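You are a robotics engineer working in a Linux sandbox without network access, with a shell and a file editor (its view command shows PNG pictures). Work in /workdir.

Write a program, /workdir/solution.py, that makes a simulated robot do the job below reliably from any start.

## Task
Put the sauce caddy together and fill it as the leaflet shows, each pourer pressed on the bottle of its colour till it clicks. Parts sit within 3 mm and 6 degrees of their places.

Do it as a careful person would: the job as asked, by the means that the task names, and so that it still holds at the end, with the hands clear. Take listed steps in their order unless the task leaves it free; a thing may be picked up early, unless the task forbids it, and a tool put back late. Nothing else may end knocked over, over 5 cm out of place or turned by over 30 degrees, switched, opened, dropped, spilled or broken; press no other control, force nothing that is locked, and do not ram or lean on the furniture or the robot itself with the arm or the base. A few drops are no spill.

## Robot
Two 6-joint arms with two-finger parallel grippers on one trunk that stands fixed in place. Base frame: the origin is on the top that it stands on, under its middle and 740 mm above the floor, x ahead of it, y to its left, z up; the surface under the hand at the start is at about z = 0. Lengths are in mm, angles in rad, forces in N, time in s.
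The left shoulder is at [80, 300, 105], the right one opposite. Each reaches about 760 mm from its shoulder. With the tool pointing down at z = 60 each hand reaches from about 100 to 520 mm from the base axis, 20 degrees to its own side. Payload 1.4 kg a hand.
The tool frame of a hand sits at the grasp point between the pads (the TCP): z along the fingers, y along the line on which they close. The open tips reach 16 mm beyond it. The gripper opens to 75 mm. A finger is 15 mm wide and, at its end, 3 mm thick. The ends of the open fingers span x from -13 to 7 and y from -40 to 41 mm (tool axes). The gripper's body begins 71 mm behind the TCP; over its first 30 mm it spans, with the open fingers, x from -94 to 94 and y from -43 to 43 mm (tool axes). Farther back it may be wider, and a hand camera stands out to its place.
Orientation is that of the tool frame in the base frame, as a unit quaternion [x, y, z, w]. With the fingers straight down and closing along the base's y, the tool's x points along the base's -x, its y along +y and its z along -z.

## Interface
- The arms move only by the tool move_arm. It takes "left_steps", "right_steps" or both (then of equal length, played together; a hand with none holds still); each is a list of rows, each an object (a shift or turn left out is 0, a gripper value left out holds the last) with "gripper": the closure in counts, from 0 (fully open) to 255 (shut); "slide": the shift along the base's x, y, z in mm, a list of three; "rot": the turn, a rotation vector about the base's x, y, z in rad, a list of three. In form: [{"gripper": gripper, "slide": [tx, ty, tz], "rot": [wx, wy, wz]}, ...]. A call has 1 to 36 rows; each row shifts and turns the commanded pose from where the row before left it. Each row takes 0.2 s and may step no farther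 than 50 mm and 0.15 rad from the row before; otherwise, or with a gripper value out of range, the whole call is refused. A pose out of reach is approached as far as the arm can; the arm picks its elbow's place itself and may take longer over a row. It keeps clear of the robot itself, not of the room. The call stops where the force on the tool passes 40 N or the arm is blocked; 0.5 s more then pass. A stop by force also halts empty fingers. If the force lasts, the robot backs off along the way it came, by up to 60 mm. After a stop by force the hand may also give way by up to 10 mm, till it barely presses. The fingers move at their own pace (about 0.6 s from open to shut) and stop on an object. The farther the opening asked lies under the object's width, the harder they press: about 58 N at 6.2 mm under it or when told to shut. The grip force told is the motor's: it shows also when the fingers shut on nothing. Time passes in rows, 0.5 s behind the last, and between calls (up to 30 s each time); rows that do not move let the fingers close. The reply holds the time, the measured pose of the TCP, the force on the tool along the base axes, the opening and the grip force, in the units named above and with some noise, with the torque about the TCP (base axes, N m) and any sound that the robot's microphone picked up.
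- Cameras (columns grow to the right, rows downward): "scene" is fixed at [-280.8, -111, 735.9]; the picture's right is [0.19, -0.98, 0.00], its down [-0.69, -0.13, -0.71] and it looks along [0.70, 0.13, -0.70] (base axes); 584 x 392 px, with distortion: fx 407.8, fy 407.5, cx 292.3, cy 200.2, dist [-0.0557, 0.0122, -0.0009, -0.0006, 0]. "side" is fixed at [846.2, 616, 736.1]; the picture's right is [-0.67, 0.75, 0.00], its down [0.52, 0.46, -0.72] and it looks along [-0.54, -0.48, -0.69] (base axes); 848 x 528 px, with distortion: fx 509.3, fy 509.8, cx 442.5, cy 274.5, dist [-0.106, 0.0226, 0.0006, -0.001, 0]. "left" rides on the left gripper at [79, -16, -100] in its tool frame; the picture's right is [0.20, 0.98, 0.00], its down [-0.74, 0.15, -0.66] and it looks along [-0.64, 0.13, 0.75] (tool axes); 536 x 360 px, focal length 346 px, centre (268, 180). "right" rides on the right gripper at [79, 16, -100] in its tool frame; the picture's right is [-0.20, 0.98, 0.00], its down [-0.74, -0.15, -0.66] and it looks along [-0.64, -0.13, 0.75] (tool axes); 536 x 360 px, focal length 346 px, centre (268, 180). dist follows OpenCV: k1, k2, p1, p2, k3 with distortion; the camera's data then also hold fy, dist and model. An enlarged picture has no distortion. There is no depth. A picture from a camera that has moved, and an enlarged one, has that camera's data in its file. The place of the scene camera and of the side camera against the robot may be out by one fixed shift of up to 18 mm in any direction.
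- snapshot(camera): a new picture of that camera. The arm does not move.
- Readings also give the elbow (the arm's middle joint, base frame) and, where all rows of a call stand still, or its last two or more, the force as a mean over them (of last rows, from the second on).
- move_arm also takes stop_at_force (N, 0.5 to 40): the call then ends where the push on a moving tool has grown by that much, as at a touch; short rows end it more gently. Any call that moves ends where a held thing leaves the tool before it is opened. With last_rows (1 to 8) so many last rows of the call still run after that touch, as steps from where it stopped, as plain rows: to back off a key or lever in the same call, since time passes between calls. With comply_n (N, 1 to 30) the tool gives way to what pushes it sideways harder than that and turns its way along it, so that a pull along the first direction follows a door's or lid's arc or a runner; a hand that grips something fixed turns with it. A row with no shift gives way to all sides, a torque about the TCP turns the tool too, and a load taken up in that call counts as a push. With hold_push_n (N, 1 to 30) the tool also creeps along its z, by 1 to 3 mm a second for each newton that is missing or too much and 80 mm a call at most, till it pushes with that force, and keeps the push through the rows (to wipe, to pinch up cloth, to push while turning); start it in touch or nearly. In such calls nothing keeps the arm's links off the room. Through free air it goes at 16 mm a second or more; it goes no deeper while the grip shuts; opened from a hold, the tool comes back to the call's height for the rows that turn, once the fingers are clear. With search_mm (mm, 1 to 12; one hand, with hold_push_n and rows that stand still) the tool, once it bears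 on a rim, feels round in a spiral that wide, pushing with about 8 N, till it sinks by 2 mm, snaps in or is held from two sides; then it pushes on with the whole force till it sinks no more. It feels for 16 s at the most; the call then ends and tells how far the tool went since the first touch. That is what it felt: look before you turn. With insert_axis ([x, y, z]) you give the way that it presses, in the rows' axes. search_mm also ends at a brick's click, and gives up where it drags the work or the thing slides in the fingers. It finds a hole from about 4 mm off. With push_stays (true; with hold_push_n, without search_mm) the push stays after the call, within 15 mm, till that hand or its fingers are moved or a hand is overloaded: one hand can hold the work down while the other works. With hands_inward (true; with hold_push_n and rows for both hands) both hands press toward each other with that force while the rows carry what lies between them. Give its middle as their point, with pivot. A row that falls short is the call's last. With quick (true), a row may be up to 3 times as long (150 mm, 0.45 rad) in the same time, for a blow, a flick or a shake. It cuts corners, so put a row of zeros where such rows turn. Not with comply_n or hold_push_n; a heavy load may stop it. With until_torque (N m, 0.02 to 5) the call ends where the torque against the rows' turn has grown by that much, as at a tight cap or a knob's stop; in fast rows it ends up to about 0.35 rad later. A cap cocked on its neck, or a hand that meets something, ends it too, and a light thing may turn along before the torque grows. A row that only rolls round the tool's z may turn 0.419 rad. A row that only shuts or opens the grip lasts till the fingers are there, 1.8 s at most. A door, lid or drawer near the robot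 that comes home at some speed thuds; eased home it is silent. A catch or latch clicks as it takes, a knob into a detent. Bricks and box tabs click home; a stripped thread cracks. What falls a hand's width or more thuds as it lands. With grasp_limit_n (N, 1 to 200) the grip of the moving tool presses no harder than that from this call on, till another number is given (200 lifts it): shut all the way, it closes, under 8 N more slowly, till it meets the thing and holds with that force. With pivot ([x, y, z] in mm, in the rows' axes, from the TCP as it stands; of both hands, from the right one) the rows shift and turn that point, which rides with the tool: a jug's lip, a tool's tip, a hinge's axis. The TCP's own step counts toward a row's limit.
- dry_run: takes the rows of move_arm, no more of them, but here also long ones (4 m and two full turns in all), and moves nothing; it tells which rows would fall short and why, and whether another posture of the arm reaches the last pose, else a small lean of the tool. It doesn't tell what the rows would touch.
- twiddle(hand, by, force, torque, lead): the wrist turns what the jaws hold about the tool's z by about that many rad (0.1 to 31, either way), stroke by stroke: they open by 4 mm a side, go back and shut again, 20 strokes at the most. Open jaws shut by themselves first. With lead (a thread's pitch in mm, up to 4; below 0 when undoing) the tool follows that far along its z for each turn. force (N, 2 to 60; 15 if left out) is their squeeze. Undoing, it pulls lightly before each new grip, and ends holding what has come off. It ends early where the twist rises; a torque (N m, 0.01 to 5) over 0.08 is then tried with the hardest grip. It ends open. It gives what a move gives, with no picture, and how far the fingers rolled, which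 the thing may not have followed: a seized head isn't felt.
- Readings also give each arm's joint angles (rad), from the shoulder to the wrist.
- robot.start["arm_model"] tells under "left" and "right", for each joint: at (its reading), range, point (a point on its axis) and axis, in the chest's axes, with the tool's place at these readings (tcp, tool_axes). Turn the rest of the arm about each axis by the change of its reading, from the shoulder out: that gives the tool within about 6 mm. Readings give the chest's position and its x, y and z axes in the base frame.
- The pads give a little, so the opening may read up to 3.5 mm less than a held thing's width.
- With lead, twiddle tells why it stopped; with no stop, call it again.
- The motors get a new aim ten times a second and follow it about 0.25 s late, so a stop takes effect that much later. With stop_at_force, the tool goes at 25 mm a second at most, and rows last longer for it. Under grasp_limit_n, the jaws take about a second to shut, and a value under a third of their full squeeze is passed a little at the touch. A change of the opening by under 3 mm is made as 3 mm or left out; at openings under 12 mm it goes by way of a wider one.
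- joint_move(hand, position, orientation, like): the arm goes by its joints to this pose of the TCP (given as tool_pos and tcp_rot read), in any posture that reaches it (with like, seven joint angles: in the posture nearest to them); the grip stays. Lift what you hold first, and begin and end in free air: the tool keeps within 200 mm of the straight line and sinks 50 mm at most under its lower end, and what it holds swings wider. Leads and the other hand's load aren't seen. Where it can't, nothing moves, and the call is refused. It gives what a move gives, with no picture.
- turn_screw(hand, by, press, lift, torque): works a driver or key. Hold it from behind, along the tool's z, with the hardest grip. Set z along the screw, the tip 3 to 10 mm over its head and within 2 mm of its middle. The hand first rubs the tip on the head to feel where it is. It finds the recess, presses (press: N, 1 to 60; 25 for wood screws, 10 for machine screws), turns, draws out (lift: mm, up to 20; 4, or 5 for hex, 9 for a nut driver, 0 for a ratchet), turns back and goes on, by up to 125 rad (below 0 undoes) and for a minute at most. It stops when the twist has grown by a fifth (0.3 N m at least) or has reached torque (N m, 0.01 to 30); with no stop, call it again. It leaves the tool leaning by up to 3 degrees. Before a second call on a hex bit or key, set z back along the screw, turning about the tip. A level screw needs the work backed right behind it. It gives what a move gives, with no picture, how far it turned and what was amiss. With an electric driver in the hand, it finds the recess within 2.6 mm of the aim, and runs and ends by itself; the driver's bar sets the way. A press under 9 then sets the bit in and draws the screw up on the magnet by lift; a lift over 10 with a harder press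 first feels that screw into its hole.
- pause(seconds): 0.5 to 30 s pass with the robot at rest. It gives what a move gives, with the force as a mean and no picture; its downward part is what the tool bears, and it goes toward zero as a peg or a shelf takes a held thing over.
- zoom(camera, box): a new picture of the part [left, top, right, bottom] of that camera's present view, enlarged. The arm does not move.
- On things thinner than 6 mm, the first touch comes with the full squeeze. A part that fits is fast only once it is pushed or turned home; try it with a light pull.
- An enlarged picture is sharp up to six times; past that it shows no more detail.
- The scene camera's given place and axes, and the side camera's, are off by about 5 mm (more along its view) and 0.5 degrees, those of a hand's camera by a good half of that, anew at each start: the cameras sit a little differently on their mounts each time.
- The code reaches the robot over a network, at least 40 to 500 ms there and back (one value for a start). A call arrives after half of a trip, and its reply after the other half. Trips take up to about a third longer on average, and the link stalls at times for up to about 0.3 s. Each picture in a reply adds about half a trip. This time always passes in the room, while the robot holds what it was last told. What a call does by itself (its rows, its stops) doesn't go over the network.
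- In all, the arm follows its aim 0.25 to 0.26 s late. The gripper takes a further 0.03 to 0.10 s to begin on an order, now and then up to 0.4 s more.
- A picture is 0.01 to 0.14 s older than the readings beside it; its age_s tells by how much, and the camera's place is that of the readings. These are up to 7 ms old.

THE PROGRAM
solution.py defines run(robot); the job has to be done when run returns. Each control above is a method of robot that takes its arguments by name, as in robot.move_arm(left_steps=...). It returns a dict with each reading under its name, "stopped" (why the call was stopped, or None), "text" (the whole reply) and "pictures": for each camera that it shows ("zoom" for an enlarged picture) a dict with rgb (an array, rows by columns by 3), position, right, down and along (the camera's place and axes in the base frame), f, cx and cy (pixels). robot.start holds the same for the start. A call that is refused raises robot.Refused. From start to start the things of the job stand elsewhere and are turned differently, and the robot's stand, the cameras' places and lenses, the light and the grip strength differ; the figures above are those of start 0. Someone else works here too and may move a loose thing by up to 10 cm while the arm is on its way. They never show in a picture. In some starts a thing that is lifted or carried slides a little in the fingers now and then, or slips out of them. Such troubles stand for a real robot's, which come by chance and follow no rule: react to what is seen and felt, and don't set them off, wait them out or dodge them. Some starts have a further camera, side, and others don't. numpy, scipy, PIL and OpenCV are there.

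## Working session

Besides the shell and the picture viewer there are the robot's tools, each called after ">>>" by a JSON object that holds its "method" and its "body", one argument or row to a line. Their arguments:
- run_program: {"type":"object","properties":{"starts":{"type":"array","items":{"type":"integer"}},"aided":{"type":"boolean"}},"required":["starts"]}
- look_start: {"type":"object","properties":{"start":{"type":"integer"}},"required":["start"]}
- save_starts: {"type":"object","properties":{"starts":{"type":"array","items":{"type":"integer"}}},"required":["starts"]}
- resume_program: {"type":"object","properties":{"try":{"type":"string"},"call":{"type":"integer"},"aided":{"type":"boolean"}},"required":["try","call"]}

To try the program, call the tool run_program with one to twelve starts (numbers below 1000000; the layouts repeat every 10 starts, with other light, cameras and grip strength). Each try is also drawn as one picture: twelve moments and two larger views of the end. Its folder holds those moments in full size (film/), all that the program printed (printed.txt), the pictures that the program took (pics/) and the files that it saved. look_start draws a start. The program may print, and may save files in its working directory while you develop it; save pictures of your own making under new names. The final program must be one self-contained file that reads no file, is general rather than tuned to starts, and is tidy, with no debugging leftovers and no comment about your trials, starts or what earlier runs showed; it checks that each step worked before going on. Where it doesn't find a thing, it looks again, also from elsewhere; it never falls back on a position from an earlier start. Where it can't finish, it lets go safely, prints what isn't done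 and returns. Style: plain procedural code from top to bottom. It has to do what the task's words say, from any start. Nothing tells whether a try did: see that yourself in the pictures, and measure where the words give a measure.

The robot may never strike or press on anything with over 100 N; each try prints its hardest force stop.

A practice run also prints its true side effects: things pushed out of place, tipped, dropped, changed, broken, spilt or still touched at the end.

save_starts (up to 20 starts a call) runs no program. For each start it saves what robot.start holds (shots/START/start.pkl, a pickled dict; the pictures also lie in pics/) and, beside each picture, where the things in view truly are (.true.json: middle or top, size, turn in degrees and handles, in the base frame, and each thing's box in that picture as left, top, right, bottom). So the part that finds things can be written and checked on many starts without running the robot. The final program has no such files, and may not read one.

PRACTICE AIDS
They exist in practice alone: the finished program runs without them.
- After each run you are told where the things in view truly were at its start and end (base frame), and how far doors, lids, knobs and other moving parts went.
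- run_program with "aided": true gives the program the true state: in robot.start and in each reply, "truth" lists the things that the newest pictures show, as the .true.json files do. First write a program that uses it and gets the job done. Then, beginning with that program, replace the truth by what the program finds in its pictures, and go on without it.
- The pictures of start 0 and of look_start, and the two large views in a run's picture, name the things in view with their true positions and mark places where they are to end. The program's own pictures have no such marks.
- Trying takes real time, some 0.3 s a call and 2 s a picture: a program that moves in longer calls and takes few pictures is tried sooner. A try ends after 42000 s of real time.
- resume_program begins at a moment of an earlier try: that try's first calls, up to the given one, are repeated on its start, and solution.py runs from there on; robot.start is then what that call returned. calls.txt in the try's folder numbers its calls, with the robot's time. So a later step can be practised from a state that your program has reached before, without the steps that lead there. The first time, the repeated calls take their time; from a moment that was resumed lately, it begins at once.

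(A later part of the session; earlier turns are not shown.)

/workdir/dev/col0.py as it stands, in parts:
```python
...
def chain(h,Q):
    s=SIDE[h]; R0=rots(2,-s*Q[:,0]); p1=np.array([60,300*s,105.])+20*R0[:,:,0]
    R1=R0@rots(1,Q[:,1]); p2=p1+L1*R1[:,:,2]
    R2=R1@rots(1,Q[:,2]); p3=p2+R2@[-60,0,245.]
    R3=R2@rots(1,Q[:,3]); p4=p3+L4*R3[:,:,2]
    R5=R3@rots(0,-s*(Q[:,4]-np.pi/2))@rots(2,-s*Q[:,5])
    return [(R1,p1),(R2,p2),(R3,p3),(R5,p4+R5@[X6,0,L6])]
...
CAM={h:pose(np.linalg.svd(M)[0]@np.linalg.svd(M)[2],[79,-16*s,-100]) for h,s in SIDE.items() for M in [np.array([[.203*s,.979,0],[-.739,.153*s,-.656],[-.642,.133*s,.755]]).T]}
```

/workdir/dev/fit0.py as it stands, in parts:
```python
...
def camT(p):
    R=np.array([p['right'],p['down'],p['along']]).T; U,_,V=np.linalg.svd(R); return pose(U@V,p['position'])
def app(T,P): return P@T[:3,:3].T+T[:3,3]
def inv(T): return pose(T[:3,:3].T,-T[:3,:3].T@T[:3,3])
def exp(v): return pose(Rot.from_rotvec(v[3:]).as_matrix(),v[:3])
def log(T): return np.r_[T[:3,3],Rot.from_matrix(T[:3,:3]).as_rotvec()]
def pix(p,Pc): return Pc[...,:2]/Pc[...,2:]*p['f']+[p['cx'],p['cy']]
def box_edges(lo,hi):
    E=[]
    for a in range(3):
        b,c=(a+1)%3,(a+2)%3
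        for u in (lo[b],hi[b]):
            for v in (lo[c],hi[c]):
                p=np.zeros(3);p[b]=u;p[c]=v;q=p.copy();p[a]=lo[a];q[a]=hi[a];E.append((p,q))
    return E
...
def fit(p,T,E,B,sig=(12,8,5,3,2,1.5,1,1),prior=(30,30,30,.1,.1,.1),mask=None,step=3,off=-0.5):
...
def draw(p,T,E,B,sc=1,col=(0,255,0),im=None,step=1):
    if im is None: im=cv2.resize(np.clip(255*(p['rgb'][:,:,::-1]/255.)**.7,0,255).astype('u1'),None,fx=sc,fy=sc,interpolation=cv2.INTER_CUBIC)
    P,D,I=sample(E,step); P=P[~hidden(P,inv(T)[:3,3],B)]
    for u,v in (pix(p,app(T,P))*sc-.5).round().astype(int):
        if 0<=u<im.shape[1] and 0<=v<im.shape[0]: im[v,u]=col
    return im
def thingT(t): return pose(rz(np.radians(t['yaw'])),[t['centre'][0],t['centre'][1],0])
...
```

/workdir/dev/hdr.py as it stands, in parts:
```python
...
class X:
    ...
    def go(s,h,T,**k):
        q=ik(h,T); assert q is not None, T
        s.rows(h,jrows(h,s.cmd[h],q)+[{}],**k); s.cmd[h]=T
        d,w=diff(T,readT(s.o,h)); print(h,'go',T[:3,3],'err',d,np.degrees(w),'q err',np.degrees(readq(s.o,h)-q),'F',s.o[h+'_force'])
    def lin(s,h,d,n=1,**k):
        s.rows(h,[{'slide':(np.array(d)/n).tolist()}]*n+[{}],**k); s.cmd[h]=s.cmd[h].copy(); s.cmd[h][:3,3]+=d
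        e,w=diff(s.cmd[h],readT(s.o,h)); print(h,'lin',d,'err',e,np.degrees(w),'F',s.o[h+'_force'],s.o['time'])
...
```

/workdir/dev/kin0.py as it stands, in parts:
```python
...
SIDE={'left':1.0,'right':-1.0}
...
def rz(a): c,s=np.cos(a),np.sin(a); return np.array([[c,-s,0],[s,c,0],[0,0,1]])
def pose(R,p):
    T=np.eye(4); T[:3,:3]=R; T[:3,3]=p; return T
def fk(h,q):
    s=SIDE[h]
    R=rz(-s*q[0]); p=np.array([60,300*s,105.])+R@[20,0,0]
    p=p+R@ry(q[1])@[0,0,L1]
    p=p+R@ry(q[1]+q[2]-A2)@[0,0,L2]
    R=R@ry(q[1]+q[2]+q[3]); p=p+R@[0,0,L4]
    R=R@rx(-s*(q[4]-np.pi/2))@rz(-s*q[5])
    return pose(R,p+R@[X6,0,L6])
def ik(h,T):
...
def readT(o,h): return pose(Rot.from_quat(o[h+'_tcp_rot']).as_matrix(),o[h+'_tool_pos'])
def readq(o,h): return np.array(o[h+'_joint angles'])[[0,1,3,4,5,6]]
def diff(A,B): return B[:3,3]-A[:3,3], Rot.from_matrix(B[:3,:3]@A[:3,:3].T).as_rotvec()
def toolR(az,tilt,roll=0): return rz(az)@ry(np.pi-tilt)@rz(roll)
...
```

>>> {"method": "run_program", "body": {
  "starts": [4,7,12,19],
  "aided": true
}}

```text
start 4: the program crashed; ended at 205 s after 173 calls; force stops 0; side effects: none; picture: runs/008_start4/film.png
truly, at the start (base frame, mm): caddy middle [404.0, -106.0, 23.0], turned 50.0 degrees; divider middle [637.0, 119.0, 25.0], turned 176.0 degrees; divider middle [633.0, 59.0, 25.0], turned 176.0 degrees; handle board middle [629.0, -1.0, 80.0], turned 176.0 degrees; soy bottle middle [28.0, 104.0, 52.0], turned -68.0 degrees; vinegar bottle middle [242.0, -210.0, 52.0], turned -19.0 degrees; oil bottle middle [213.0, -121.0, 52.0], turned -84.0 degrees; chilli pot middle [190.0, 15.0, 39.0], turned 32.0 degrees; pepper shaker middle [46.0, -101.0, 39.0], turned -23.0 degrees; toothpick pot middle [347.0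, 115.0, 35.0], turned -76.0 degrees; red pourer middle [258.0, 86.0, 15.0], turned -36.0 degrees; blue pourer middle [179.0, 78.0, 15.0], turned -166.0 degrees; yellow pourer middle [489.0, 119.0, 15.0], turned 116.0 degrees; leaflet middle [521.0, -377.0, 133.0], turned -176.0 degrees; divider holder middle [633.0, 59.0, 9.0], turned 176.0 degrees
truly, at the end (base frame, mm): caddy middle [404.0, -106.0, 23.0], turned 50.0 degrees; divider middle [637.0, 119.0, 25.0], turned 176.0 degrees; divider middle [633.0, 59.0, 25.0], turned 176.0 degrees; handle board middle [629.0, -1.0, 80.0], turned 176.0 degrees; soy bottle middle [28.0, 104.0, 52.0], turned -68.0 degrees; vinegar bottle middle [242.0, -210.0, 52.0], turned -19.0 degrees; oil bottle middle [213.0, -121.0, 52.0], turned -84.0 degrees; chilli pot middle [190.0, 15.0, 39.0], turned 32.0 degrees; pepper shaker middle [46.0, -101.0, 39.0], turned -23.0 degrees; toothpick pot middle [347.0, 115.0, 35.0], turned -76.0 degrees; red pourer middle [258.0, 86.0, 15.0], turned -36.0 degrees; blue pourer middle [179.0, 78.0, 15.0], turned -166.0 degrees; yellow pourer middle [489.0, 119.0, 15.0], turned 116.0 degrees
left True
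right True
left 30 True
Traceback (most recent call last):
  File "solution.py", line 156, in run
    if move(h,q,hb):
       ~~~~^^^^^^^^
  File "solution.py", line 137, in move
    q0=ik(h,x.cmd[h]); m=min(30,clearance(h,q0,hb,ob)[0]-1)
                                ~~~~~~~~~^^^^^^^^^^^^
  File "solution.py", line 109, in clearance
    P,r=balls(h,np.atleast_2d(Q),hb); d=P[...,2]-r
        ~~~~~^^^^^^^^^^^^^^^^^^^^^^^
  File "solution.py", line 102, in balls
    F=chain(h,Q); L=LINKS+[hb]
  File "solution.py", line 83, in chain
    s=SIDE[h]; R0=rots(2,-s*Q[:,0]); p1=np.array([60,300*s,105.])+20*R0[:,:,0]
                         ~~^~~~~~~
TypeError: unsupported operand type(s) for *: 'float' and 'NoneType'

start 7: the program ran to its end; ended at 297 s after 256 calls; force stops 0; side effects: none; picture: runs/008_start7/film.png
truly, at the start (base frame, mm): caddy middle [401.0, -17.0, 23.0], turned 173.0 degrees; divider middle [725.0, 81.0, 25.0], turned 173.0 degrees; divider middle [717.0, 22.0, 25.0], turned 173.0 degrees; handle board middle [710.0, -38.0, 80.0], turned 173.0 degrees; soy bottle middle [575.0, -59.0, 52.0], turned -152.0 degrees; vinegar bottle middle [-64.0, -125.0, 52.0], turned -42.0 degrees; oil bottle middle [348.0, 111.0, 52.0], turned 15.0 degrees; chilli pot middle [181.0, -169.0, 39.0], turned -90.0 degrees; pepper shaker middle [117.0, -83.0, 39.0], turned -52.0 degrees; toothpick pot middle [204.0, 13.0, 35.0], turned -160.0 degrees; red pourer middle [53.0, 99.0, 15.0], turned 154.0 degrees; blue pourer middle [371.0, -143.0, 15.0], turned -154.0 degrees; yellow pourer middle [357.0, 223.0, 15.0], turned -7.0 degrees; leaflet middle [428.0, -353.0, 133.0], turned 178.0 degrees; divider holder middle [717.0, 22.0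, 9.0], turned 173.0 degrees
truly, at the end (base frame, mm): caddy middle [401.0, -17.0, 23.0], turned 173.0 degrees; divider middle [725.0, 81.0, 25.0], turned 173.0 degrees; divider middle [717.0, 22.0, 25.0], turned 173.0 degrees; handle board middle [710.0, -38.0, 80.0], turned 173.0 degrees; soy bottle middle [575.0, -59.0, 52.0], turned -152.0 degrees; vinegar bottle middle [-64.0, -125.0, 52.0], turned -42.0 degrees; oil bottle middle [348.0, 111.0, 52.0], turned 15.0 degrees; chilli pot middle [181.0, -169.0, 39.0], turned -90.0 degrees; pepper shaker middle [117.0, -83.0, 39.0], turned -52.0 degrees; toothpick pot middle [204.0, 13.0, 35.0], turned -160.0 degrees; red pourer middle [53.0, 99.0, 15.0], turned 154.0 degrees; blue pourer middle [371.0, -143.0, 15.0], turned -154.0 degrees; yellow pourer middle [357.0, 223.0, 15.0], turned -7.0 degrees; leaflet middle [428.0, -353.0, 133.0], turned 178.0 degrees
left True
right True
left 30 True
right 30 True

start 12: the program crashed; ended at 93 s after 82 calls; force stops 0; side effects: none; picture: runs/008_start12/film.png
truly, at the start (base frame, mm): caddy middle [334.0, 119.0, 23.0], turned 121.0 degrees; divider middle [508.0, 488.0, 25.0], turned -153.0 degrees; divider middle [535.0, 435.0, 25.0], turned -153.0 degrees; handle board middle [562.0, 381.0, 80.0], turned -153.0 degrees; soy bottle middle [436.0, 13.0, 52.0], turned 124.0 degrees; vinegar bottle middle [53.0, -70.0, 52.0], turned -40.0 degrees; oil bottle middle [455.0, 277.0, 52.0], turned 172.0 degrees; chilli pot middle [246.0, 28.0, 39.0], turned 139.0 degrees; pepper shaker middle [178.0, -92.0, 39.0], turned 116.0 degrees; toothpick pot middle [255.0, 328.0, 35.0], turned 64.0 degrees; red pourer middle [158.0, -10.0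, 15.0], turned -81.0 degrees; blue pourer middle [348.0, 323.0, 15.0], turned 151.0 degrees; yellow pourer middle [351.0, -93.0, 15.0], turned 53.0 degrees; leaflet middle [567.0, -70.0, 133.0], turned -137.0 degrees; divider holder middle [535.0, 435.0, 9.0], turned -153.0 degrees
truly, at the end (base frame, mm): caddy middle [334.0, 119.0, 23.0], turned 121.0 degrees; divider middle [508.0, 488.0, 25.0], turned -153.0 degrees; divider middle [535.0, 435.0, 25.0], turned -153.0 degrees; handle board middle [562.0, 381.0, 80.0], turned -153.0 degrees; soy bottle middle [436.0, 13.0, 52.0], turned 124.0 degrees; vinegar bottle middle [53.0, -70.0, 52.0], turned -40.0 degrees; oil bottle middle [455.0, 277.0, 52.0], turned 172.0 degrees; chilli pot middle [246.0, 28.0, 39.0], turned 139.0 degrees; pepper shaker middle [178.0, -92.0, 39.0], turned 116.0 degrees; toothpick pot middle [255.0, 328.0, 35.0], turned 64.0 degrees; red pourer middle [158.0, -10.0, 15.0], turned -81.0 degrees; blue pourer middle [348.0, 323.0, 15.0], turned 151.0 degrees; yellow pourer middle [351.0, -93.0, 15.0], turned 53.0 degrees
left True
right True
Traceback (most recent call last):
  File "solution.py", line 156, in run
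    if move(h,q,hb):
       ~~~~^^^^^^^^
  File "solution.py", line 137, in move
    q0=ik(h,x.cmd[h]); m=min(30,clearance(h,q0,hb,ob)[0]-1)
                                ~~~~~~~~~^^^^^^^^^^^^
  File "solution.py", line 109, in clearance
    P,r=balls(h,np.atleast_2d(Q),hb); d=P[...,2]-r
        ~~~~~^^^^^^^^^^^^^^^^^^^^^^^
  File "solution.py", line 102, in balls
    F=chain(h,Q); L=LINKS+[hb]
  File "solution.py", line 83, in chain
    s=SIDE[h]; R0=rots(2,-s*Q[:,0]); p1=np.array([60,300*s,105.])+20*R0[:,:,0]
                         ~~^~~~~~~
TypeError: unsupported operand type(s) for *: 'float' and 'NoneType'

start 19: the program crashed; ended at 35 s after 26 calls; force stops 0; side effects: none; picture: runs/008_start19/film.png
truly, at the start (base frame, mm): caddy middle [360.0, 129.0, 23.0], turned -56.0 degrees; divider middle [573.0, -75.0, 25.0], turned 172.0 degrees; divider middle [564.0, -134.0, 25.0], turned 172.0 degrees; handle board middle [556.0, -194.0, 80.0], turned 172.0 degrees; soy bottle middle [247.0, -195.0, 52.0], turned -156.0 degrees; vinegar bottle middle [65.0, -136.0, 52.0], turned -40.0 degrees; oil bottle middle [261.0, -118.0, 52.0], turned 24.0 degrees; chilli pot middle [-17.0, -217.0, 39.0], turned -143.0 degrees; pepper shaker middle [161.0, -56.0, 39.0], turned -10.0 degrees; toothpick pot middle [359.0, -107.0, 35.0], turned 80.0 degrees; red pourer middle [190.0, 109.0, 15.0], turned 178.0 degrees; blue pourer middle [143.0, 215.0, 15.0], turned -14.0 degrees; yellow pourer middle [294.0, -56.0, 15.0], turned 6.0 degrees; leaflet middle [352.0, -403.0, 133.0], turned 177.0 degrees; divider holder middle [564.0, -134.0, 9.0], turned 172.0 degrees
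truly, at the end (base frame, mm): caddy middle [360.0, 129.0, 23.0], turned -56.0 degrees; divider middle [573.0, -75.0, 25.0], turned 172.0 degrees; divider middle [564.0, -134.0, 25.0], turned 172.0 degrees; handle board middle [556.0, -194.0, 80.0], turned 172.0 degrees; soy bottle middle [247.0, -195.0, 52.0], turned -156.0 degrees; vinegar bottle middle [65.0, -136.0, 52.0], turned -40.0 degrees; oil bottle middle [261.0, -118.0, 52.0], turned 24.0 degrees; chilli pot middle [-17.0, -217.0, 39.0], turned -143.0 degrees; pepper shaker middle [161.0, -56.0, 39.0], turned -10.0 degrees; toothpick pot middle [359.0, -107.0, 35.0], turned 80.0 degrees; red pourer middle [190.0, 109.0, 15.0], turned 178.0 degrees; blue pourer middle [143.0, 215.0, 15.0], turned -14.0 degrees; yellow pourer middle [294.0, -56.0, 15.0], turned 6.0 degrees; leaflet middle [352.0, -403.0, 133.0], turned 177.0 degrees
left True
right True
Traceback (most recent call last):
  File "solution.py", line 156, in run
    if move(h,q,hb):
       ~~~~^^^^^^^^
  File "solution.py", line 137, in move
    q0=ik(h,x.cmd[h]); m=min(30,clearance(h,q0,hb,ob)[0]-1)
                                ~~~~~~~~~^^^^^^^^^^^^
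  File "solution.py", line 109, in clearance
    P,r=balls(h,np.atleast_2d(Q),hb); d=P[...,2]-r
        ~~~~~^^^^^^^^^^^^^^^^^^^^^^^
  File "solution.py", line 102, in balls
    F=chain(h,Q); L=LINKS+[hb]
  File "solution.py", line 83, in chain
    s=SIDE[h]; R0=rots(2,-s*Q[:,0]); p1=np.array([60,300*s,105.])+20*R0[:,:,0]
                         ~~^~~~~~~
TypeError: unsupported operand type(s) for *: 'float' and 'NoneType'
```

```bash
cd /workdir/dev; sed -i 's/            if move(h,q,hb):/            qq=ik(h,T)\n            if qq is None or abs(qq-q).max()>.01: continue\n            if move(h,q,hb):/' e2.py; cat kin0.py hdr.py col0.py e2.py > ../solution.py
cat > mod0.py <<'E'
from fit0 import *
exec(open('/workdir/dev/col0.py').read())
def caddy_model():
    a,b,ia,ib=93.5,64.25,85.4,56.1
    B=[([-a,-b,0],[a,b,6])]; E=box_edges([-a,-b,0],[a,b,46])
    for s in (-1,1):
        y0,y1=sorted([s*59.7,s*b]); B.append(([-a,y0,0],[a,y1,46]))
        x0,x1=sorted([s*89,s*a]); B.append(([x0,-b,0],[x1,b,46]))
        for u,v in ((-89,-33),(-26,26),(33,89)):
            y0,y1=sorted([s*ib,s*60]); B.append(([u,y0,0],[v,y1,46])); E.append(([max(u,-ia)+1,s*ib,45.8],[min(v,ia)-1,s*ib,45.8]))
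        for x in (-33,-26,26,33): E.append(([x,s*ib,8],[x,s*ib,44]))
        for u,v in ((-ib,-3.5),(3.5,ib)):
            x0,x1=sorted([s*ia,s*90]); B.append(([x0,u,0],[x1,v,46])); E.append(([s*ia,u+1,45.8],[s*ia,v-1,45.8]))
        for y in (-3.5,3.5): E.append(([s*ia,y,8],[s*ia,y,44]))
    return E,B
CE,CB=caddy_model()
def woodmask(rgb):
    f=cv2.GaussianBlur(rgb.astype('f4'),(0,0),1.2)+3
    l=np.log(f); a=l[...,0]-l[...,2]; a-=np.percentile(a,35); 
    return np.clip((a-.45)/.15,-1,1)
def coarse(p,T,B,m,R=70,rolls=(-.1,-.05,0,.05,.1)):
    best=None
    for ro in rolls:
        c=T[:3,3]/np.linalg.norm(T[:3,3]); Tk=exp(np.r_[0,0,0,c*ro])@T
        tm=np.zeros((m.shape[0]+2*R,m.shape[1]+2*R),'f4')
        for b in B: cv2.fillConvexPoly(tm,cv2.convexHull((pix(p,app(Tk,np.array([e[k] for e in box_edges(*b) for k in (0,1)])))+R).astype('i4')),1)
        tm=(tm-cv2.GaussianBlur(tm,(0,0),6))[R:-R,R:-R]
        r=cv2.matchTemplate(cv2.copyMakeBorder(m,R,R,R,R,cv2.BORDER_CONSTANT,value=0),tm,cv2.TM_CCORR); _,v,_,l=cv2.minMaxLoc(r)
        if best is None or v>best[0]: best=(v,Tk,np.array(l)-R)
    v,Tk,d=best; c=Tk[:3,3]/Tk[2,3]; c2=c+np.r_[d/p['f'],0]; w=np.cross(c,c2)/np.linalg.norm(c)/np.linalg.norm(c2)
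    return exp(np.r_[0,0,0,w])@Tk
E
cat > t5.py <<'E'
from mod0 import *
import pickle,sys
np.set_printoptions(precision=2,suppress=True,linewidth=160)
run=sys.argv[1]
Tr,L=pickle.load(open(f'../runs/{run}/log.pkl','rb'))
TC=thingT([t for t in Tr if t['name']=='caddy'][0]); out=[]; ims=[]
for tag,h,p,o in L:
    if tag!='cal': continue
    T0=inv(camT(p))@TC
    T=coarse(p,T0,CB,woodmask(p['rgb']))
    mask=np.zeros(p['rgb'].shape[:2],bool)
    T,r=fit(p,T,CE,CB,prior=(20,20,20,.07,.07,.07),sig=(6,4,3,2,1.5,1,1,.7))
    Tw=TC@inv(T); d,w=diff(camT(p),Tw); dt,_=diff(readT(o,h),Tw@inv(CAM[h]))
    if len(sys.argv)>2 and len(out)%3==0: print(h,'q%.2f'%r['q'],readq(o,h),'cam',d,'tcp',dt,np.degrees(w),log(inv(CAM[h])@inv(readT(o,h))@camT(p))[:3])
    out.append((h,readq(o,h),readT(o,h),T,r['A'],r['q'],o['qc'],camT(p)))
    ims.append(cv2.resize(draw(p,T,CE,CB,im=draw(p,T0,CE,CB,col=(0,0,255))),(402,270),interpolation=cv2.INTER_AREA))
pickle.dump((TC,out),open(f'cal_{run}.pkl','wb'))
ims=ims[::5]; cv2.imwrite('../m.png',np.vstack([np.hstack(ims[i:i+4]) for i in (0,4,8)]))
E
python3 t5.py 008_start7 v
```

```text
left q0.80 [ 1.12  0.    1.88  0.93  1.78 -0.39] cam [ 7.52 -0.03  4.48] tcp [ 2.64 -1.55  3.03] [ 1.84 -1.29 -3.76] [0.01 0.72 0.06]
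left q0.50 [ 0.53 -1.1   2.39  0.76  1.71 -1.86] cam [ 0.93 -8.3  18.  ] tcp [-1.18 -6.32 12.61] [ 3.91 -1.96 -2.1 ] [0.28 0.42 0.22]
left q0.73 [ 0.21 -0.68  2.41  0.53  0.66  1.13] cam [-4.98  2.96 -9.33] tcp [-1.8   2.16 -3.77] [ 1.38 -3.68 -1.28] [-0.82  0.02  0.12]
left q0.56 [ 1.31 -0.58  1.8   1.29  2.39 -1.53] cam [ -1.88 -14.82  12.21] tcp [ -3.27 -10.42   7.95] [ 3.91 -1.44 -2.46] [ 0.55  0.23 -0.06]
left q0.72 [ 0.95 -0.04  1.97  0.72  1.84  1.42] cam [-7.6   7.49 -6.26] tcp [-3.61  3.84 -1.33] [ 2.04 -1.48 -3.2 ] [-0.87  0.71 -0.25]
left q0.60 [0.31 0.29 1.67 0.93 0.68 0.35] cam [-4.25 -1.5  -0.86] tcp [-1.51 -0.88  1.61] [ 2.69 -4.16 -2.23] [-1.07  0.37 -0.27]
left q0.55 [ 0.49 -0.87  2.68  0.47  0.98  1.29] cam [-7.91  8.95 -7.91] tcp [-4.4   6.32 -2.2 ] [ 1.24 -3.45 -2.44] [-1.36 -0.1   0.01]
left q0.65 [ 0.4  -0.48  1.97  1.15  1.46 -0.93] cam [10.13  3.87  6.99] tcp [5.07 1.11 5.64] [ 1.95 -1.43 -3.54] [-0.46  0.85  0.22]
left q0.81 [ 0.52 -0.34  1.76  0.93  1.68 -1.53] cam [ 7.2  -7.1  12.04] tcp [ 2.52 -6.54  7.33] [ 3.15 -1.03 -2.99] [0.18 0.82 0.38]
left q0.73 [1.13 0.24 1.49 1.32 1.83 1.67] cam [-10.27   5.65  -3.16] tcp [-5.31  1.47 -0.17] [ 1.38 -0.66 -3.8 ] [-0.68  0.35 -0.28]
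right q0.57 [0.4  0.07 1.93 0.48 0.93 1.13] cam [-6.15 -4.29  5.93] tcp [ 1.02 -3.49 13.72] [-0.49 -5.03  0.65] [ 0.43 -0.28  0.14]
right q0.81 [ 0.57 -0.4   2.08  0.63  1.63 -1.78] cam [-3.95 -1.43  4.17] tcp [-6.29  1.36  6.3 ] [ 0.81 -1.33  1.81] [0.04 0.73 0.73]
right q0.78 [ 0.29 -0.73  2.52  0.32  0.83  1.23] cam [-9.61 -6.07  3.63] tcp [-8.46 -3.69  7.49] [-0.09 -1.88  1.06] [ 0.38 -0.43  0.09]
right q0.60 [ 0.28 -0.73  2.09  1.27  1.    0.79] cam [-8.73 -8.78  2.98] tcp [-5.64 -4.67  7.34] [ 1.1  -2.3   1.25] [ 0.42 -0.1   0.36]
right q0.82 [ 0.85 -0.26  1.64  0.92  1.53  1.35] cam [-8.07 -0.68  5.12] tcp [-6.87  1.53  6.92] [-0.05 -0.95  0.87] [ 0.48 -0.46  0.22]
right q0.65 [0.9  0.25 1.45 0.93 1.77 1.68] cam [-8.44 -0.28  4.84] tcp [-7.21  2.92  5.22] [ 0.55 -0.28  1.22] [ 0.67 -0.31 -0.48]
right q0.80 [0.02 0.04 1.49 1.21 0.76 1.75] cam [-10.15  -5.1    7.41] tcp [-5.81 -3.21  8.34] [ 0.48 -2.16  1.07] [ 0.12 -0.39  0.2 ]
right q0.81 [ 0.42 -0.19  1.96  0.79  0.97  0.24] cam [-4.08 -5.37  2.36] tcp [-4.19 -2.42  6.61] [ 0.7  -1.8   1.06] [ 0.81 -0.13  0.19]
right q0.75 [0.08 0.48 1.72 0.98 0.41 1.65] cam [-8.66 -7.14  6.65] tcp [-3.77 -4.83  5.94] [ 0.96 -2.69  0.35] [ 0.4  -0.18  0.57]
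right q0.66 [ 1.22  0.64  1.31  1.29  2.45 -1.84] cam [ -3.08 -13.68   7.23] tcp [-5.32 -3.38  5.21] [4.4 0.7 0.1] [-0.18  0.85  0.1 ]
```

View /workdir/m.png

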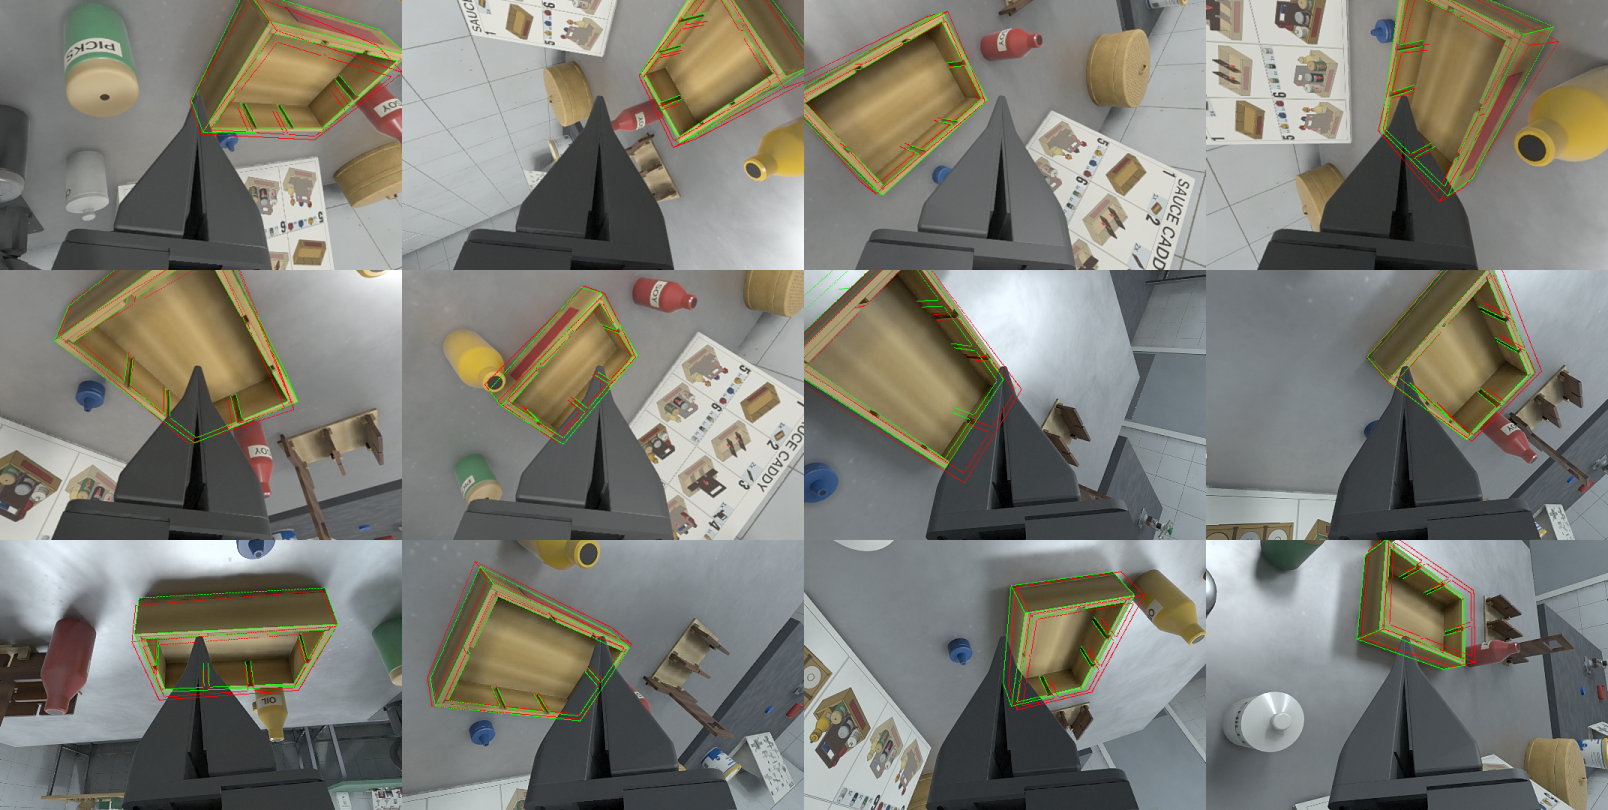

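```bash
cd /workdir/dev; cat > t6.py <<'E'
from mod0 import *
import pickle,sys
from scipy.optimize import least_squares
np.set_printoptions(precision=2,suppress=True,linewidth=170)
def grav(h,q):
    # gravity torque per joint by finite differences of potential energy
    def U(Q):
        F=chain(h,Q); return 9.81e-3*(1.47*(F[0][1]+F[0][0]@[0,0,132.])[:,2]+.98*(F[1][1]+F[1][0]@[-54,0,121.])[:,2]+.47*(F[2][1]+F[2][0]@[0,0,55.])[:,2]+.4*(F[2][1]+F[2][0]@[0,0,74.])[:,2]+.7*(F[3][1]+F[3][0]@[-44,0,-100.])[:,2])
    u=U(np.vstack([q,q+1e-4*np.eye(6)])); return -(u[1:]-u[0])/1e-4
def solve(TC,D,h,terms,verbose=True):
    D=[d for d in D if d[0]==h and d[5]>.55]
    G=[grav(h,d[1]) for d in D]
    names={'off':(6,.05),'eye':(6,[3,3,3,.007,.007,.007]),'cad':(3,[.4,.4,.006]),'base':(6,[5,5,5,.02,.02,.02]),'comp':(6,[.003,.003,.003,.015,.015,.015]),'back':(6,.01),'tool':(6,[8,8,8,.05,.05,.05]),'sc':(6,.02),'len':(2,3)}
    sl={};k=0;S=[]
    for n in terms: sl[n]=slice(k,k+names[n][0]);k+=names[n][0];S+=list(np.broadcast_to(names[n][1],names[n][0]))
    S=np.array(S)
    def g(x,n): return (x*S)[sl[n]] if n in sl else np.zeros(names[n][0])
    def errs(x):
        out=[]
        c=g(x,'cad'); Tc=TC@exp(np.array([c[0],c[1],0,0,0,c[2]])); B=pose(np.eye(3),[60,300*SIDE[h],0])
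        for i,(d,gv) in enumerate(zip(D,G)):
            q=ik(h,d[2]); q=d[1] if q is None else (q+d[1])/2
            prev=D[i-1][1]
            qt=q+g(x,'off')+g(x,'comp')*gv+g(x,'back')*np.r_[np.sign(q-prev)[0],np.tanh(gv[1:]/.05)]+g(x,'sc')*(q-[0,0,1.7,.9,1.57,0])
            Tt=B@exp(g(x,'base'))@inv(B)@fk(h,qt)@exp(g(x,'tool'))@CAM[h]@exp(g(x,'eye'))
            out.append(log(inv(d[3])@inv(Tt)@Tc))
        return np.array(out)
    Ls=[np.linalg.cholesky(np.linalg.inv(np.linalg.inv(d[4])+np.diag([.5,.5,.5,.002,.002,.002])**2)).T for d in D]
    r=least_squares(lambda x:np.r_[np.concatenate([L@e for L,e in zip(Ls,errs(x))]),x],np.zeros(k),loss='soft_l1')
    e=errs(r.x)
    print(h,terms,len(D),'cost %.0f'%r.cost,'med abs',np.median(abs(e),0)*[1,1,1,57,57,57])
    if verbose:
        for n in terms: print('    ',n,g(r.x,n)*([1,1,1,57.3,57.3,57.3] if n in('eye','base','tool') else [1,1,57.3] if n=='cad' else 57.3))
    return e,D
if __name__=='__main__':
    TC,D=pickle.load(open(f'cal_{sys.argv[1]}.pkl','rb'))
    for h in SIDE:
        for t in (['off'],['off','comp'],['off','base'],['off','tool'],['off','back'],['off','sc'],['off','comp','base'],['off','comp','base','tool','back','sc']): solve(TC,D,h,t+['eye','cad'],len(t)>2)
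E
python3 t6.py 008_start7
```

```text
left ['off', 'eye', 'cad'] 29 cost 233 med abs [0.66 0.81 0.57 0.31 0.16 0.17]
left ['off', 'comp', 'eye', 'cad'] 29 cost 205 med abs [0.68 0.66 0.69 0.3  0.19 0.17]
left ['off', 'base', 'eye', 'cad'] 29 cost 183 med abs [0.49 0.74 0.49 0.19 0.1  0.12]
left ['off', 'tool', 'eye', 'cad'] 29 cost 233 med abs [0.66 0.8  0.58 0.31 0.16 0.17]
left ['off', 'back', 'eye', 'cad'] 29 cost 216 med abs [0.61 0.68 0.56 0.37 0.17 0.15]
left ['off', 'sc', 'eye', 'cad'] 29 cost 218 med abs [0.75 0.6  0.51 0.31 0.16 0.15]
left ['off', 'comp', 'base', 'eye', 'cad'] 29 cost 160 med abs [0.33 0.75 0.64 0.14 0.11 0.11]
     off [ 0.16  0.44 -1.64 -0.23  0.2  -3.83]
     comp [ 0.    0.05  0.28  0.09  1.14 -0.04]
     base [ 0.67 -0.4   1.75  0.23 -0.8  -0.03]
     eye [ 2.58  1.21 -0.4  -0.04 -0.1  -0.14]
     cad [ 0.   -0.    0.01]
left ['off', 'comp', 'base', 'tool', 'back', 'sc', 'eye', 'cad'] 29 cost 127 med abs [0.36 0.36 0.46 0.1  0.09 0.07]
     off [ 0.02  1.13 -1.72 -0.54  0.15 -2.09]
     comp [ 0.   -0.11  0.34  0.2   0.77  0.  ]
     base [ 0.94  0.09  2.82  0.32 -0.86 -0.  ]
     tool [-0.46  3.28 -0.59  0.17 -0.08  1.58]
     back [-0.06  0.14 -0.06  0.12  0.12  0.04]
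     sc [0.22 1.3  0.24 0.28 0.15 0.07]
     eye [ 0.41  0.16  0.03 -0.01 -0.    0.02]
     cad [0.01 0.   0.03]
right ['off', 'eye', 'cad'] 29 cost 241 med abs [0.82 0.89 0.53 0.18 0.15 0.13]
right ['off', 'comp', 'eye', 'cad'] 29 cost 222 med abs [0.42 0.69 0.35 0.16 0.14 0.16]
right ['off', 'base', 'eye', 'cad'] 29 cost 214 med abs [0.71 0.78 0.42 0.15 0.15 0.11]
right ['off', 'tool', 'eye', 'cad'] 29 cost 240 med abs [0.82 0.87 0.54 0.19 0.15 0.13]
right ['off', 'back', 'eye', 'cad'] 29 cost 200 med abs [0.46 0.55 0.56 0.16 0.14 0.12]
right ['off', 'sc', 'eye', 'cad'] 29 cost 224 med abs [0.7  0.8  0.4  0.13 0.16 0.14]
right ['off', 'comp', 'base', 'eye', 'cad'] 29 cost 197 med abs [0.58 0.78 0.29 0.12 0.09 0.11]
     off [-0.2   0.12 -0.02 -1.43 -1.36 -0.97]
     comp [0.   0.05 0.03 0.38 0.97 0.  ]
     base [-3.2  -2.33  1.03  0.08 -0.7  -0.03]
     eye [ 0.61  0.64 -2.4  -0.26 -0.15 -0.2 ]
     cad [-0.02 -0.02  0.01]
right ['off', 'comp', 'base', 'tool', 'back', 'sc', 'eye', 'cad'] 29 cost 159 med abs [0.26 0.48 0.34 0.09 0.08 0.12]
     off [-0.18  0.31  0.07 -1.63 -1.34 -0.51]
     comp [-0.    0.03 -0.03  0.39  0.6  -0.01]
     base [-4.18 -2.79  1.87  0.21 -0.8  -0.03]
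     tool [ 0.31 -0.11 -1.48  0.31 -0.21 -0.49]
     back [-0.1   0.31  0.    0.2   0.1  -0.1 ]
     sc [ 0.01  0.14  0.24  0.16 -0.11 -0.01]
     eye [-0.02  0.1  -0.18 -0.01  0.   -0.01]
     cad [-0.02 -0.02  0.01]
```

```bash
cd /workdir/dev
cat > e3.py <<'E'
def run(robot):
    x=X(robot); R=np.radians; Tr=robot.start['truth']; h='left'
    g=lambda n:[t for t in Tr if t['name']==n][0]
    def rows(h,rows,**k):
        for i in range(0,len(rows),36):
            x.o=robot.move_arm(**{h+'_steps':rows[i:i+36]},**k)
            if x.o['stopped']: print('stopped',x.o['stopped'])
    x.rows=rows
    x.rows(h,[{'gripper':255}])
    x.go(h,pose(toolR(R(40),R(30)),[250,450,230]))
    C=np.array(g('caddy')['centre']); 
    x.go(h,pose(toolR(R(-30),R(30)),[C[0],C[1],200])); x.go(h,pose(toolR(R(-30),R(10)),[C[0],C[1],120]))
    x.lin(h,[0,0,-80],4)
    for i in range(7): x.lin(h,[-10,19,0],2)
    x.lin(h,[3,-6,60],2)
    x.go(h,pose(toolR(R(-30),R(30)),[300,230,200]))
    t=g('divider holder'); T=pose(rz(R(t['yaw'])),t['centre']); p=(T@[30,-30,0,1])[:3]; p[2]=120
    x.go(h,pose(toolR(R(27),R(35)),p+[-80,-30,90]));x.go(h,pose(toolR(R(27),R(35)),p))
    x.lin(h,[0,0,-88],4)
    for i in range(7): x.lin(h,-T[:3,1]*13,2)
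    x.lin(h,T[:3,1]*10); x.lin(h,[0,0,70],3)
E
cat kin0.py hdr.py col0.py e3.py > ../solution.py
```

```text
(no output)
```

>>> {"method": "run_program", "body": {
  "starts": [12],
  "aided": true
}}

```text
start 12: the program ran to its end; ended at 40 s after 26 calls; force stops 0; side effects: none; picture: runs/009_start12/film.png
truly, at the start (base frame, mm): caddy middle [334.0, 119.0, 23.0], turned 121.0 degrees; divider middle [508.0, 488.0, 25.0], turned -153.0 degrees; divider middle [535.0, 435.0, 25.0], turned -153.0 degrees; handle board middle [562.0, 381.0, 80.0], turned -153.0 degrees; soy bottle middle [436.0, 13.0, 52.0], turned 124.0 degrees; vinegar bottle middle [53.0, -70.0, 52.0], turned -40.0 degrees; oil bottle middle [455.0, 277.0, 52.0], turned 172.0 degrees; chilli pot middle [246.0, 28.0, 39.0], turned 139.0 degrees; pepper shaker middle [178.0, -92.0, 39.0], turned 116.0 degrees; toothpick pot middle [255.0, 328.0, 35.0], turned 64.0 degrees; red pourer middle [158.0, -10.0, 15.0], turned -81.0 degrees; blue pourer middle [348.0, 323.0, 15.0], turned 151.0 degrees; yellow pourer middle [351.0, -93.0, 15.0], turned 53.0 degrees; leaflet middle [567.0, -70.0, 133.0], turned -137.0 degrees; divider holder middle [535.0, 435.0, 9.0], turned -153.0 degrees
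truly, at the end (base frame, mm): caddy middle [299.0, 182.0, 23.0], turned 124.0 degrees; divider middle [484.0, 539.0, 25.0], turned -164.0 degrees; divider middle [501.0, 481.0, 25.0], turned -164.0 degrees; handle board middle [518.0, 424.0, 80.0], turned -164.0 degrees; soy bottle middle [436.0, 13.0, 52.0], turned 124.0 degrees; vinegar bottle middle [53.0, -70.0, 52.0], turned -40.0 degrees; oil bottle middle [455.0, 277.0, 52.0], turned 172.0 degrees; chilli pot middle [246.0, 28.0, 39.0], turned 139.0 degrees; pepper shaker middle [178.0, -92.0, 39.0], turned 116.0 degrees; toothpick pot middle [255.0, 328.0, 35.0], turned 64.0 degrees; red pourer middle [158.0, -10.0, 15.0], turned -81.0 degrees; blue pourer middle [348.0, 323.0, 15.0], turned 151.0 degrees; yellow pourer middle [351.0, -93.0, 15.0], turned 53.0 degrees; divider holder middle [501.0, 482.0, 9.0], turned -164.0 degrees; leaflet middle [567.0, -70.0, 133.0], turned -137.0 degrees
 230.] err [ 0.3 -0.4  0.3] [-0.11  0.26 -0.18] q err [ 0.2   0.26 -0.3   0.42  0.17 -0.04] F [0.0, 0.5, -1.2]
left go [334. 119. 200.] err [-2.1  0.5  0.8] [ 0.16  0.07 -0.09] q err [ 0.21 -0.31  0.16  0.32  0.08  0.15] F [-0.6, 0.4, -0.9]
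left go [334. 119. 120.] err [-1.1  1.3  0.5] [-0.07 -0.08 -0.03] q err [-0.13 -0.48  0.52 -0.11  0.01 -0.04] F [-1.9, 0.2, -0.6]
left lin [0, 0, -80] err [2.8 1.6 1.9] [ 0.03 -0.11  0.09] F [-1.0, -0.3, 1.0] 10.9
left lin [-10, 19, 0] err [2.2 2.8 0.7] [0.2  0.09 0.13] F [2.3, -1.6, 0.3] 12.1
left lin [-10, 19, 0] err [1.9 0.6 0.7] [ 0.17 -0.02  0.13] F [1.9, -0.5, 0.1] 13.4
left lin [-10, 19, 0] err [2.9 1.  0.1] [ 0.29 -0.06 -0.  ] F [1.9, -1.5, 0.7] 14.6
left lin [-10, 19, 0] err [ 4.1 -3.2 -0.5] [-0.59 -0.65  0.07] F [2.0, -2.9, 0.4] 15.8
left lin [-10, 19, 0] err [ 2.9 -1.8 -0.2] [-0.73 -0.73  0.06] F [2.1, -1.8, 1.6] 17.0
left lin [-10, 19, 0] err [ 2.  -2.5 -1.4] [-0.67 -0.51  0.06] F [2.1, -1.9, 0.5] 18.2
left lin [-10, 19, 0] err [ 2.4 -3.2 -0.6] [-0.59 -0.65  0.07] F [0.0, 0.2, 0.2] 19.5
left lin [3, -6, 60] err [ 0.6 -2.8  1.5] [-0.13  0.06 -0.26] F [-0.1, 1.2, -1.4] 20.7
left go [300. 230. 200.] err [-0.4  0.3 -2. ] [ 0.21 -0.17 -0.04] q err [ 0.21 -0.37  0.63 -0.45  0.36  0.06] F [0.7, -0.4, -0.8]
left go [414.65 418.11 210.  ] err [-2.05 -1.41 -1.4 ] [-0.04  0.17 -0.08] q err [ 0.15 -0.43  0.65 -0.06  0.09  0.05] F [-1.3, 0.2, -1.0]
left go [494.65 448.11 120.  ] err [-1.65 -0.71 -0.1 ] [-0.11  0.15  0.13] q err [ 0.03 -0.27  0.31  0.14  0.15  0.2 ] F [-0.9, -0.2, 1.1]
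left lin [0, 0, -88] err [-0.05 -0.11  1.2 ] [-0.04  0.02  0.04] F [-0.5, 0.8, 1.4] 28.8
left lin [-5.9  11.58 -0.  ] err [-0.25 -0.59  0.  ] [-0.06  0.28  0.28] F [2.0, 0.0, -0.2] 30.0
left lin [-5.9  11.58 -0.  ] err [ 1.55 -2.68 -0.2 ] [-0.43 -0.07  0.16] F [2.0, -1.4, 0.4] 31.3
left lin [-5.9  11.58 -0.  ] err [ 3.86 -2.06  1.6 ] [-0.68 -0.73 -0.1 ] F [2.9, -0.5, 2.1] 32.5
left lin [-5.9  11.58 -0.  ] err [ 2.96 -0.64  0.4 ] [-0.31 -0.42  0.05] F [0.4, -0.7, 1.7] 33.7
left lin [-5.9  11.58 -0.  ] err [ 3.46 -1.23  0.8 ] [-0.62 -0.68 -0.34] F [2.7, 0.4, 0.9] 34.9
left lin [-5.9  11.58 -0.  ] err [ 3.06 -1.61  1.2 ] [-0.58 -0.56 -0.19] F [-0.6, -3.1, -0.9] 36.2
left lin [-5.9  11.58 -0.  ] err [ 2.56 -0.99  1.5 ] [-0.44 -0.52 -0.26] F [0.1, -1.5, 0.3] 37.4
left lin [ 4.54 -8.91  0.  ] err [ 0.12  1.02 -0.3 ] [-0.23  0.01 -0.15] F [0.4, 0.0, -0.5] 38.4
left lin [0, 0, 70] err [-1.78 -0.08 -1.2 ] [-0.15  0.03 -0.01] F [1.0, 0.4, -0.5] 39.8
```

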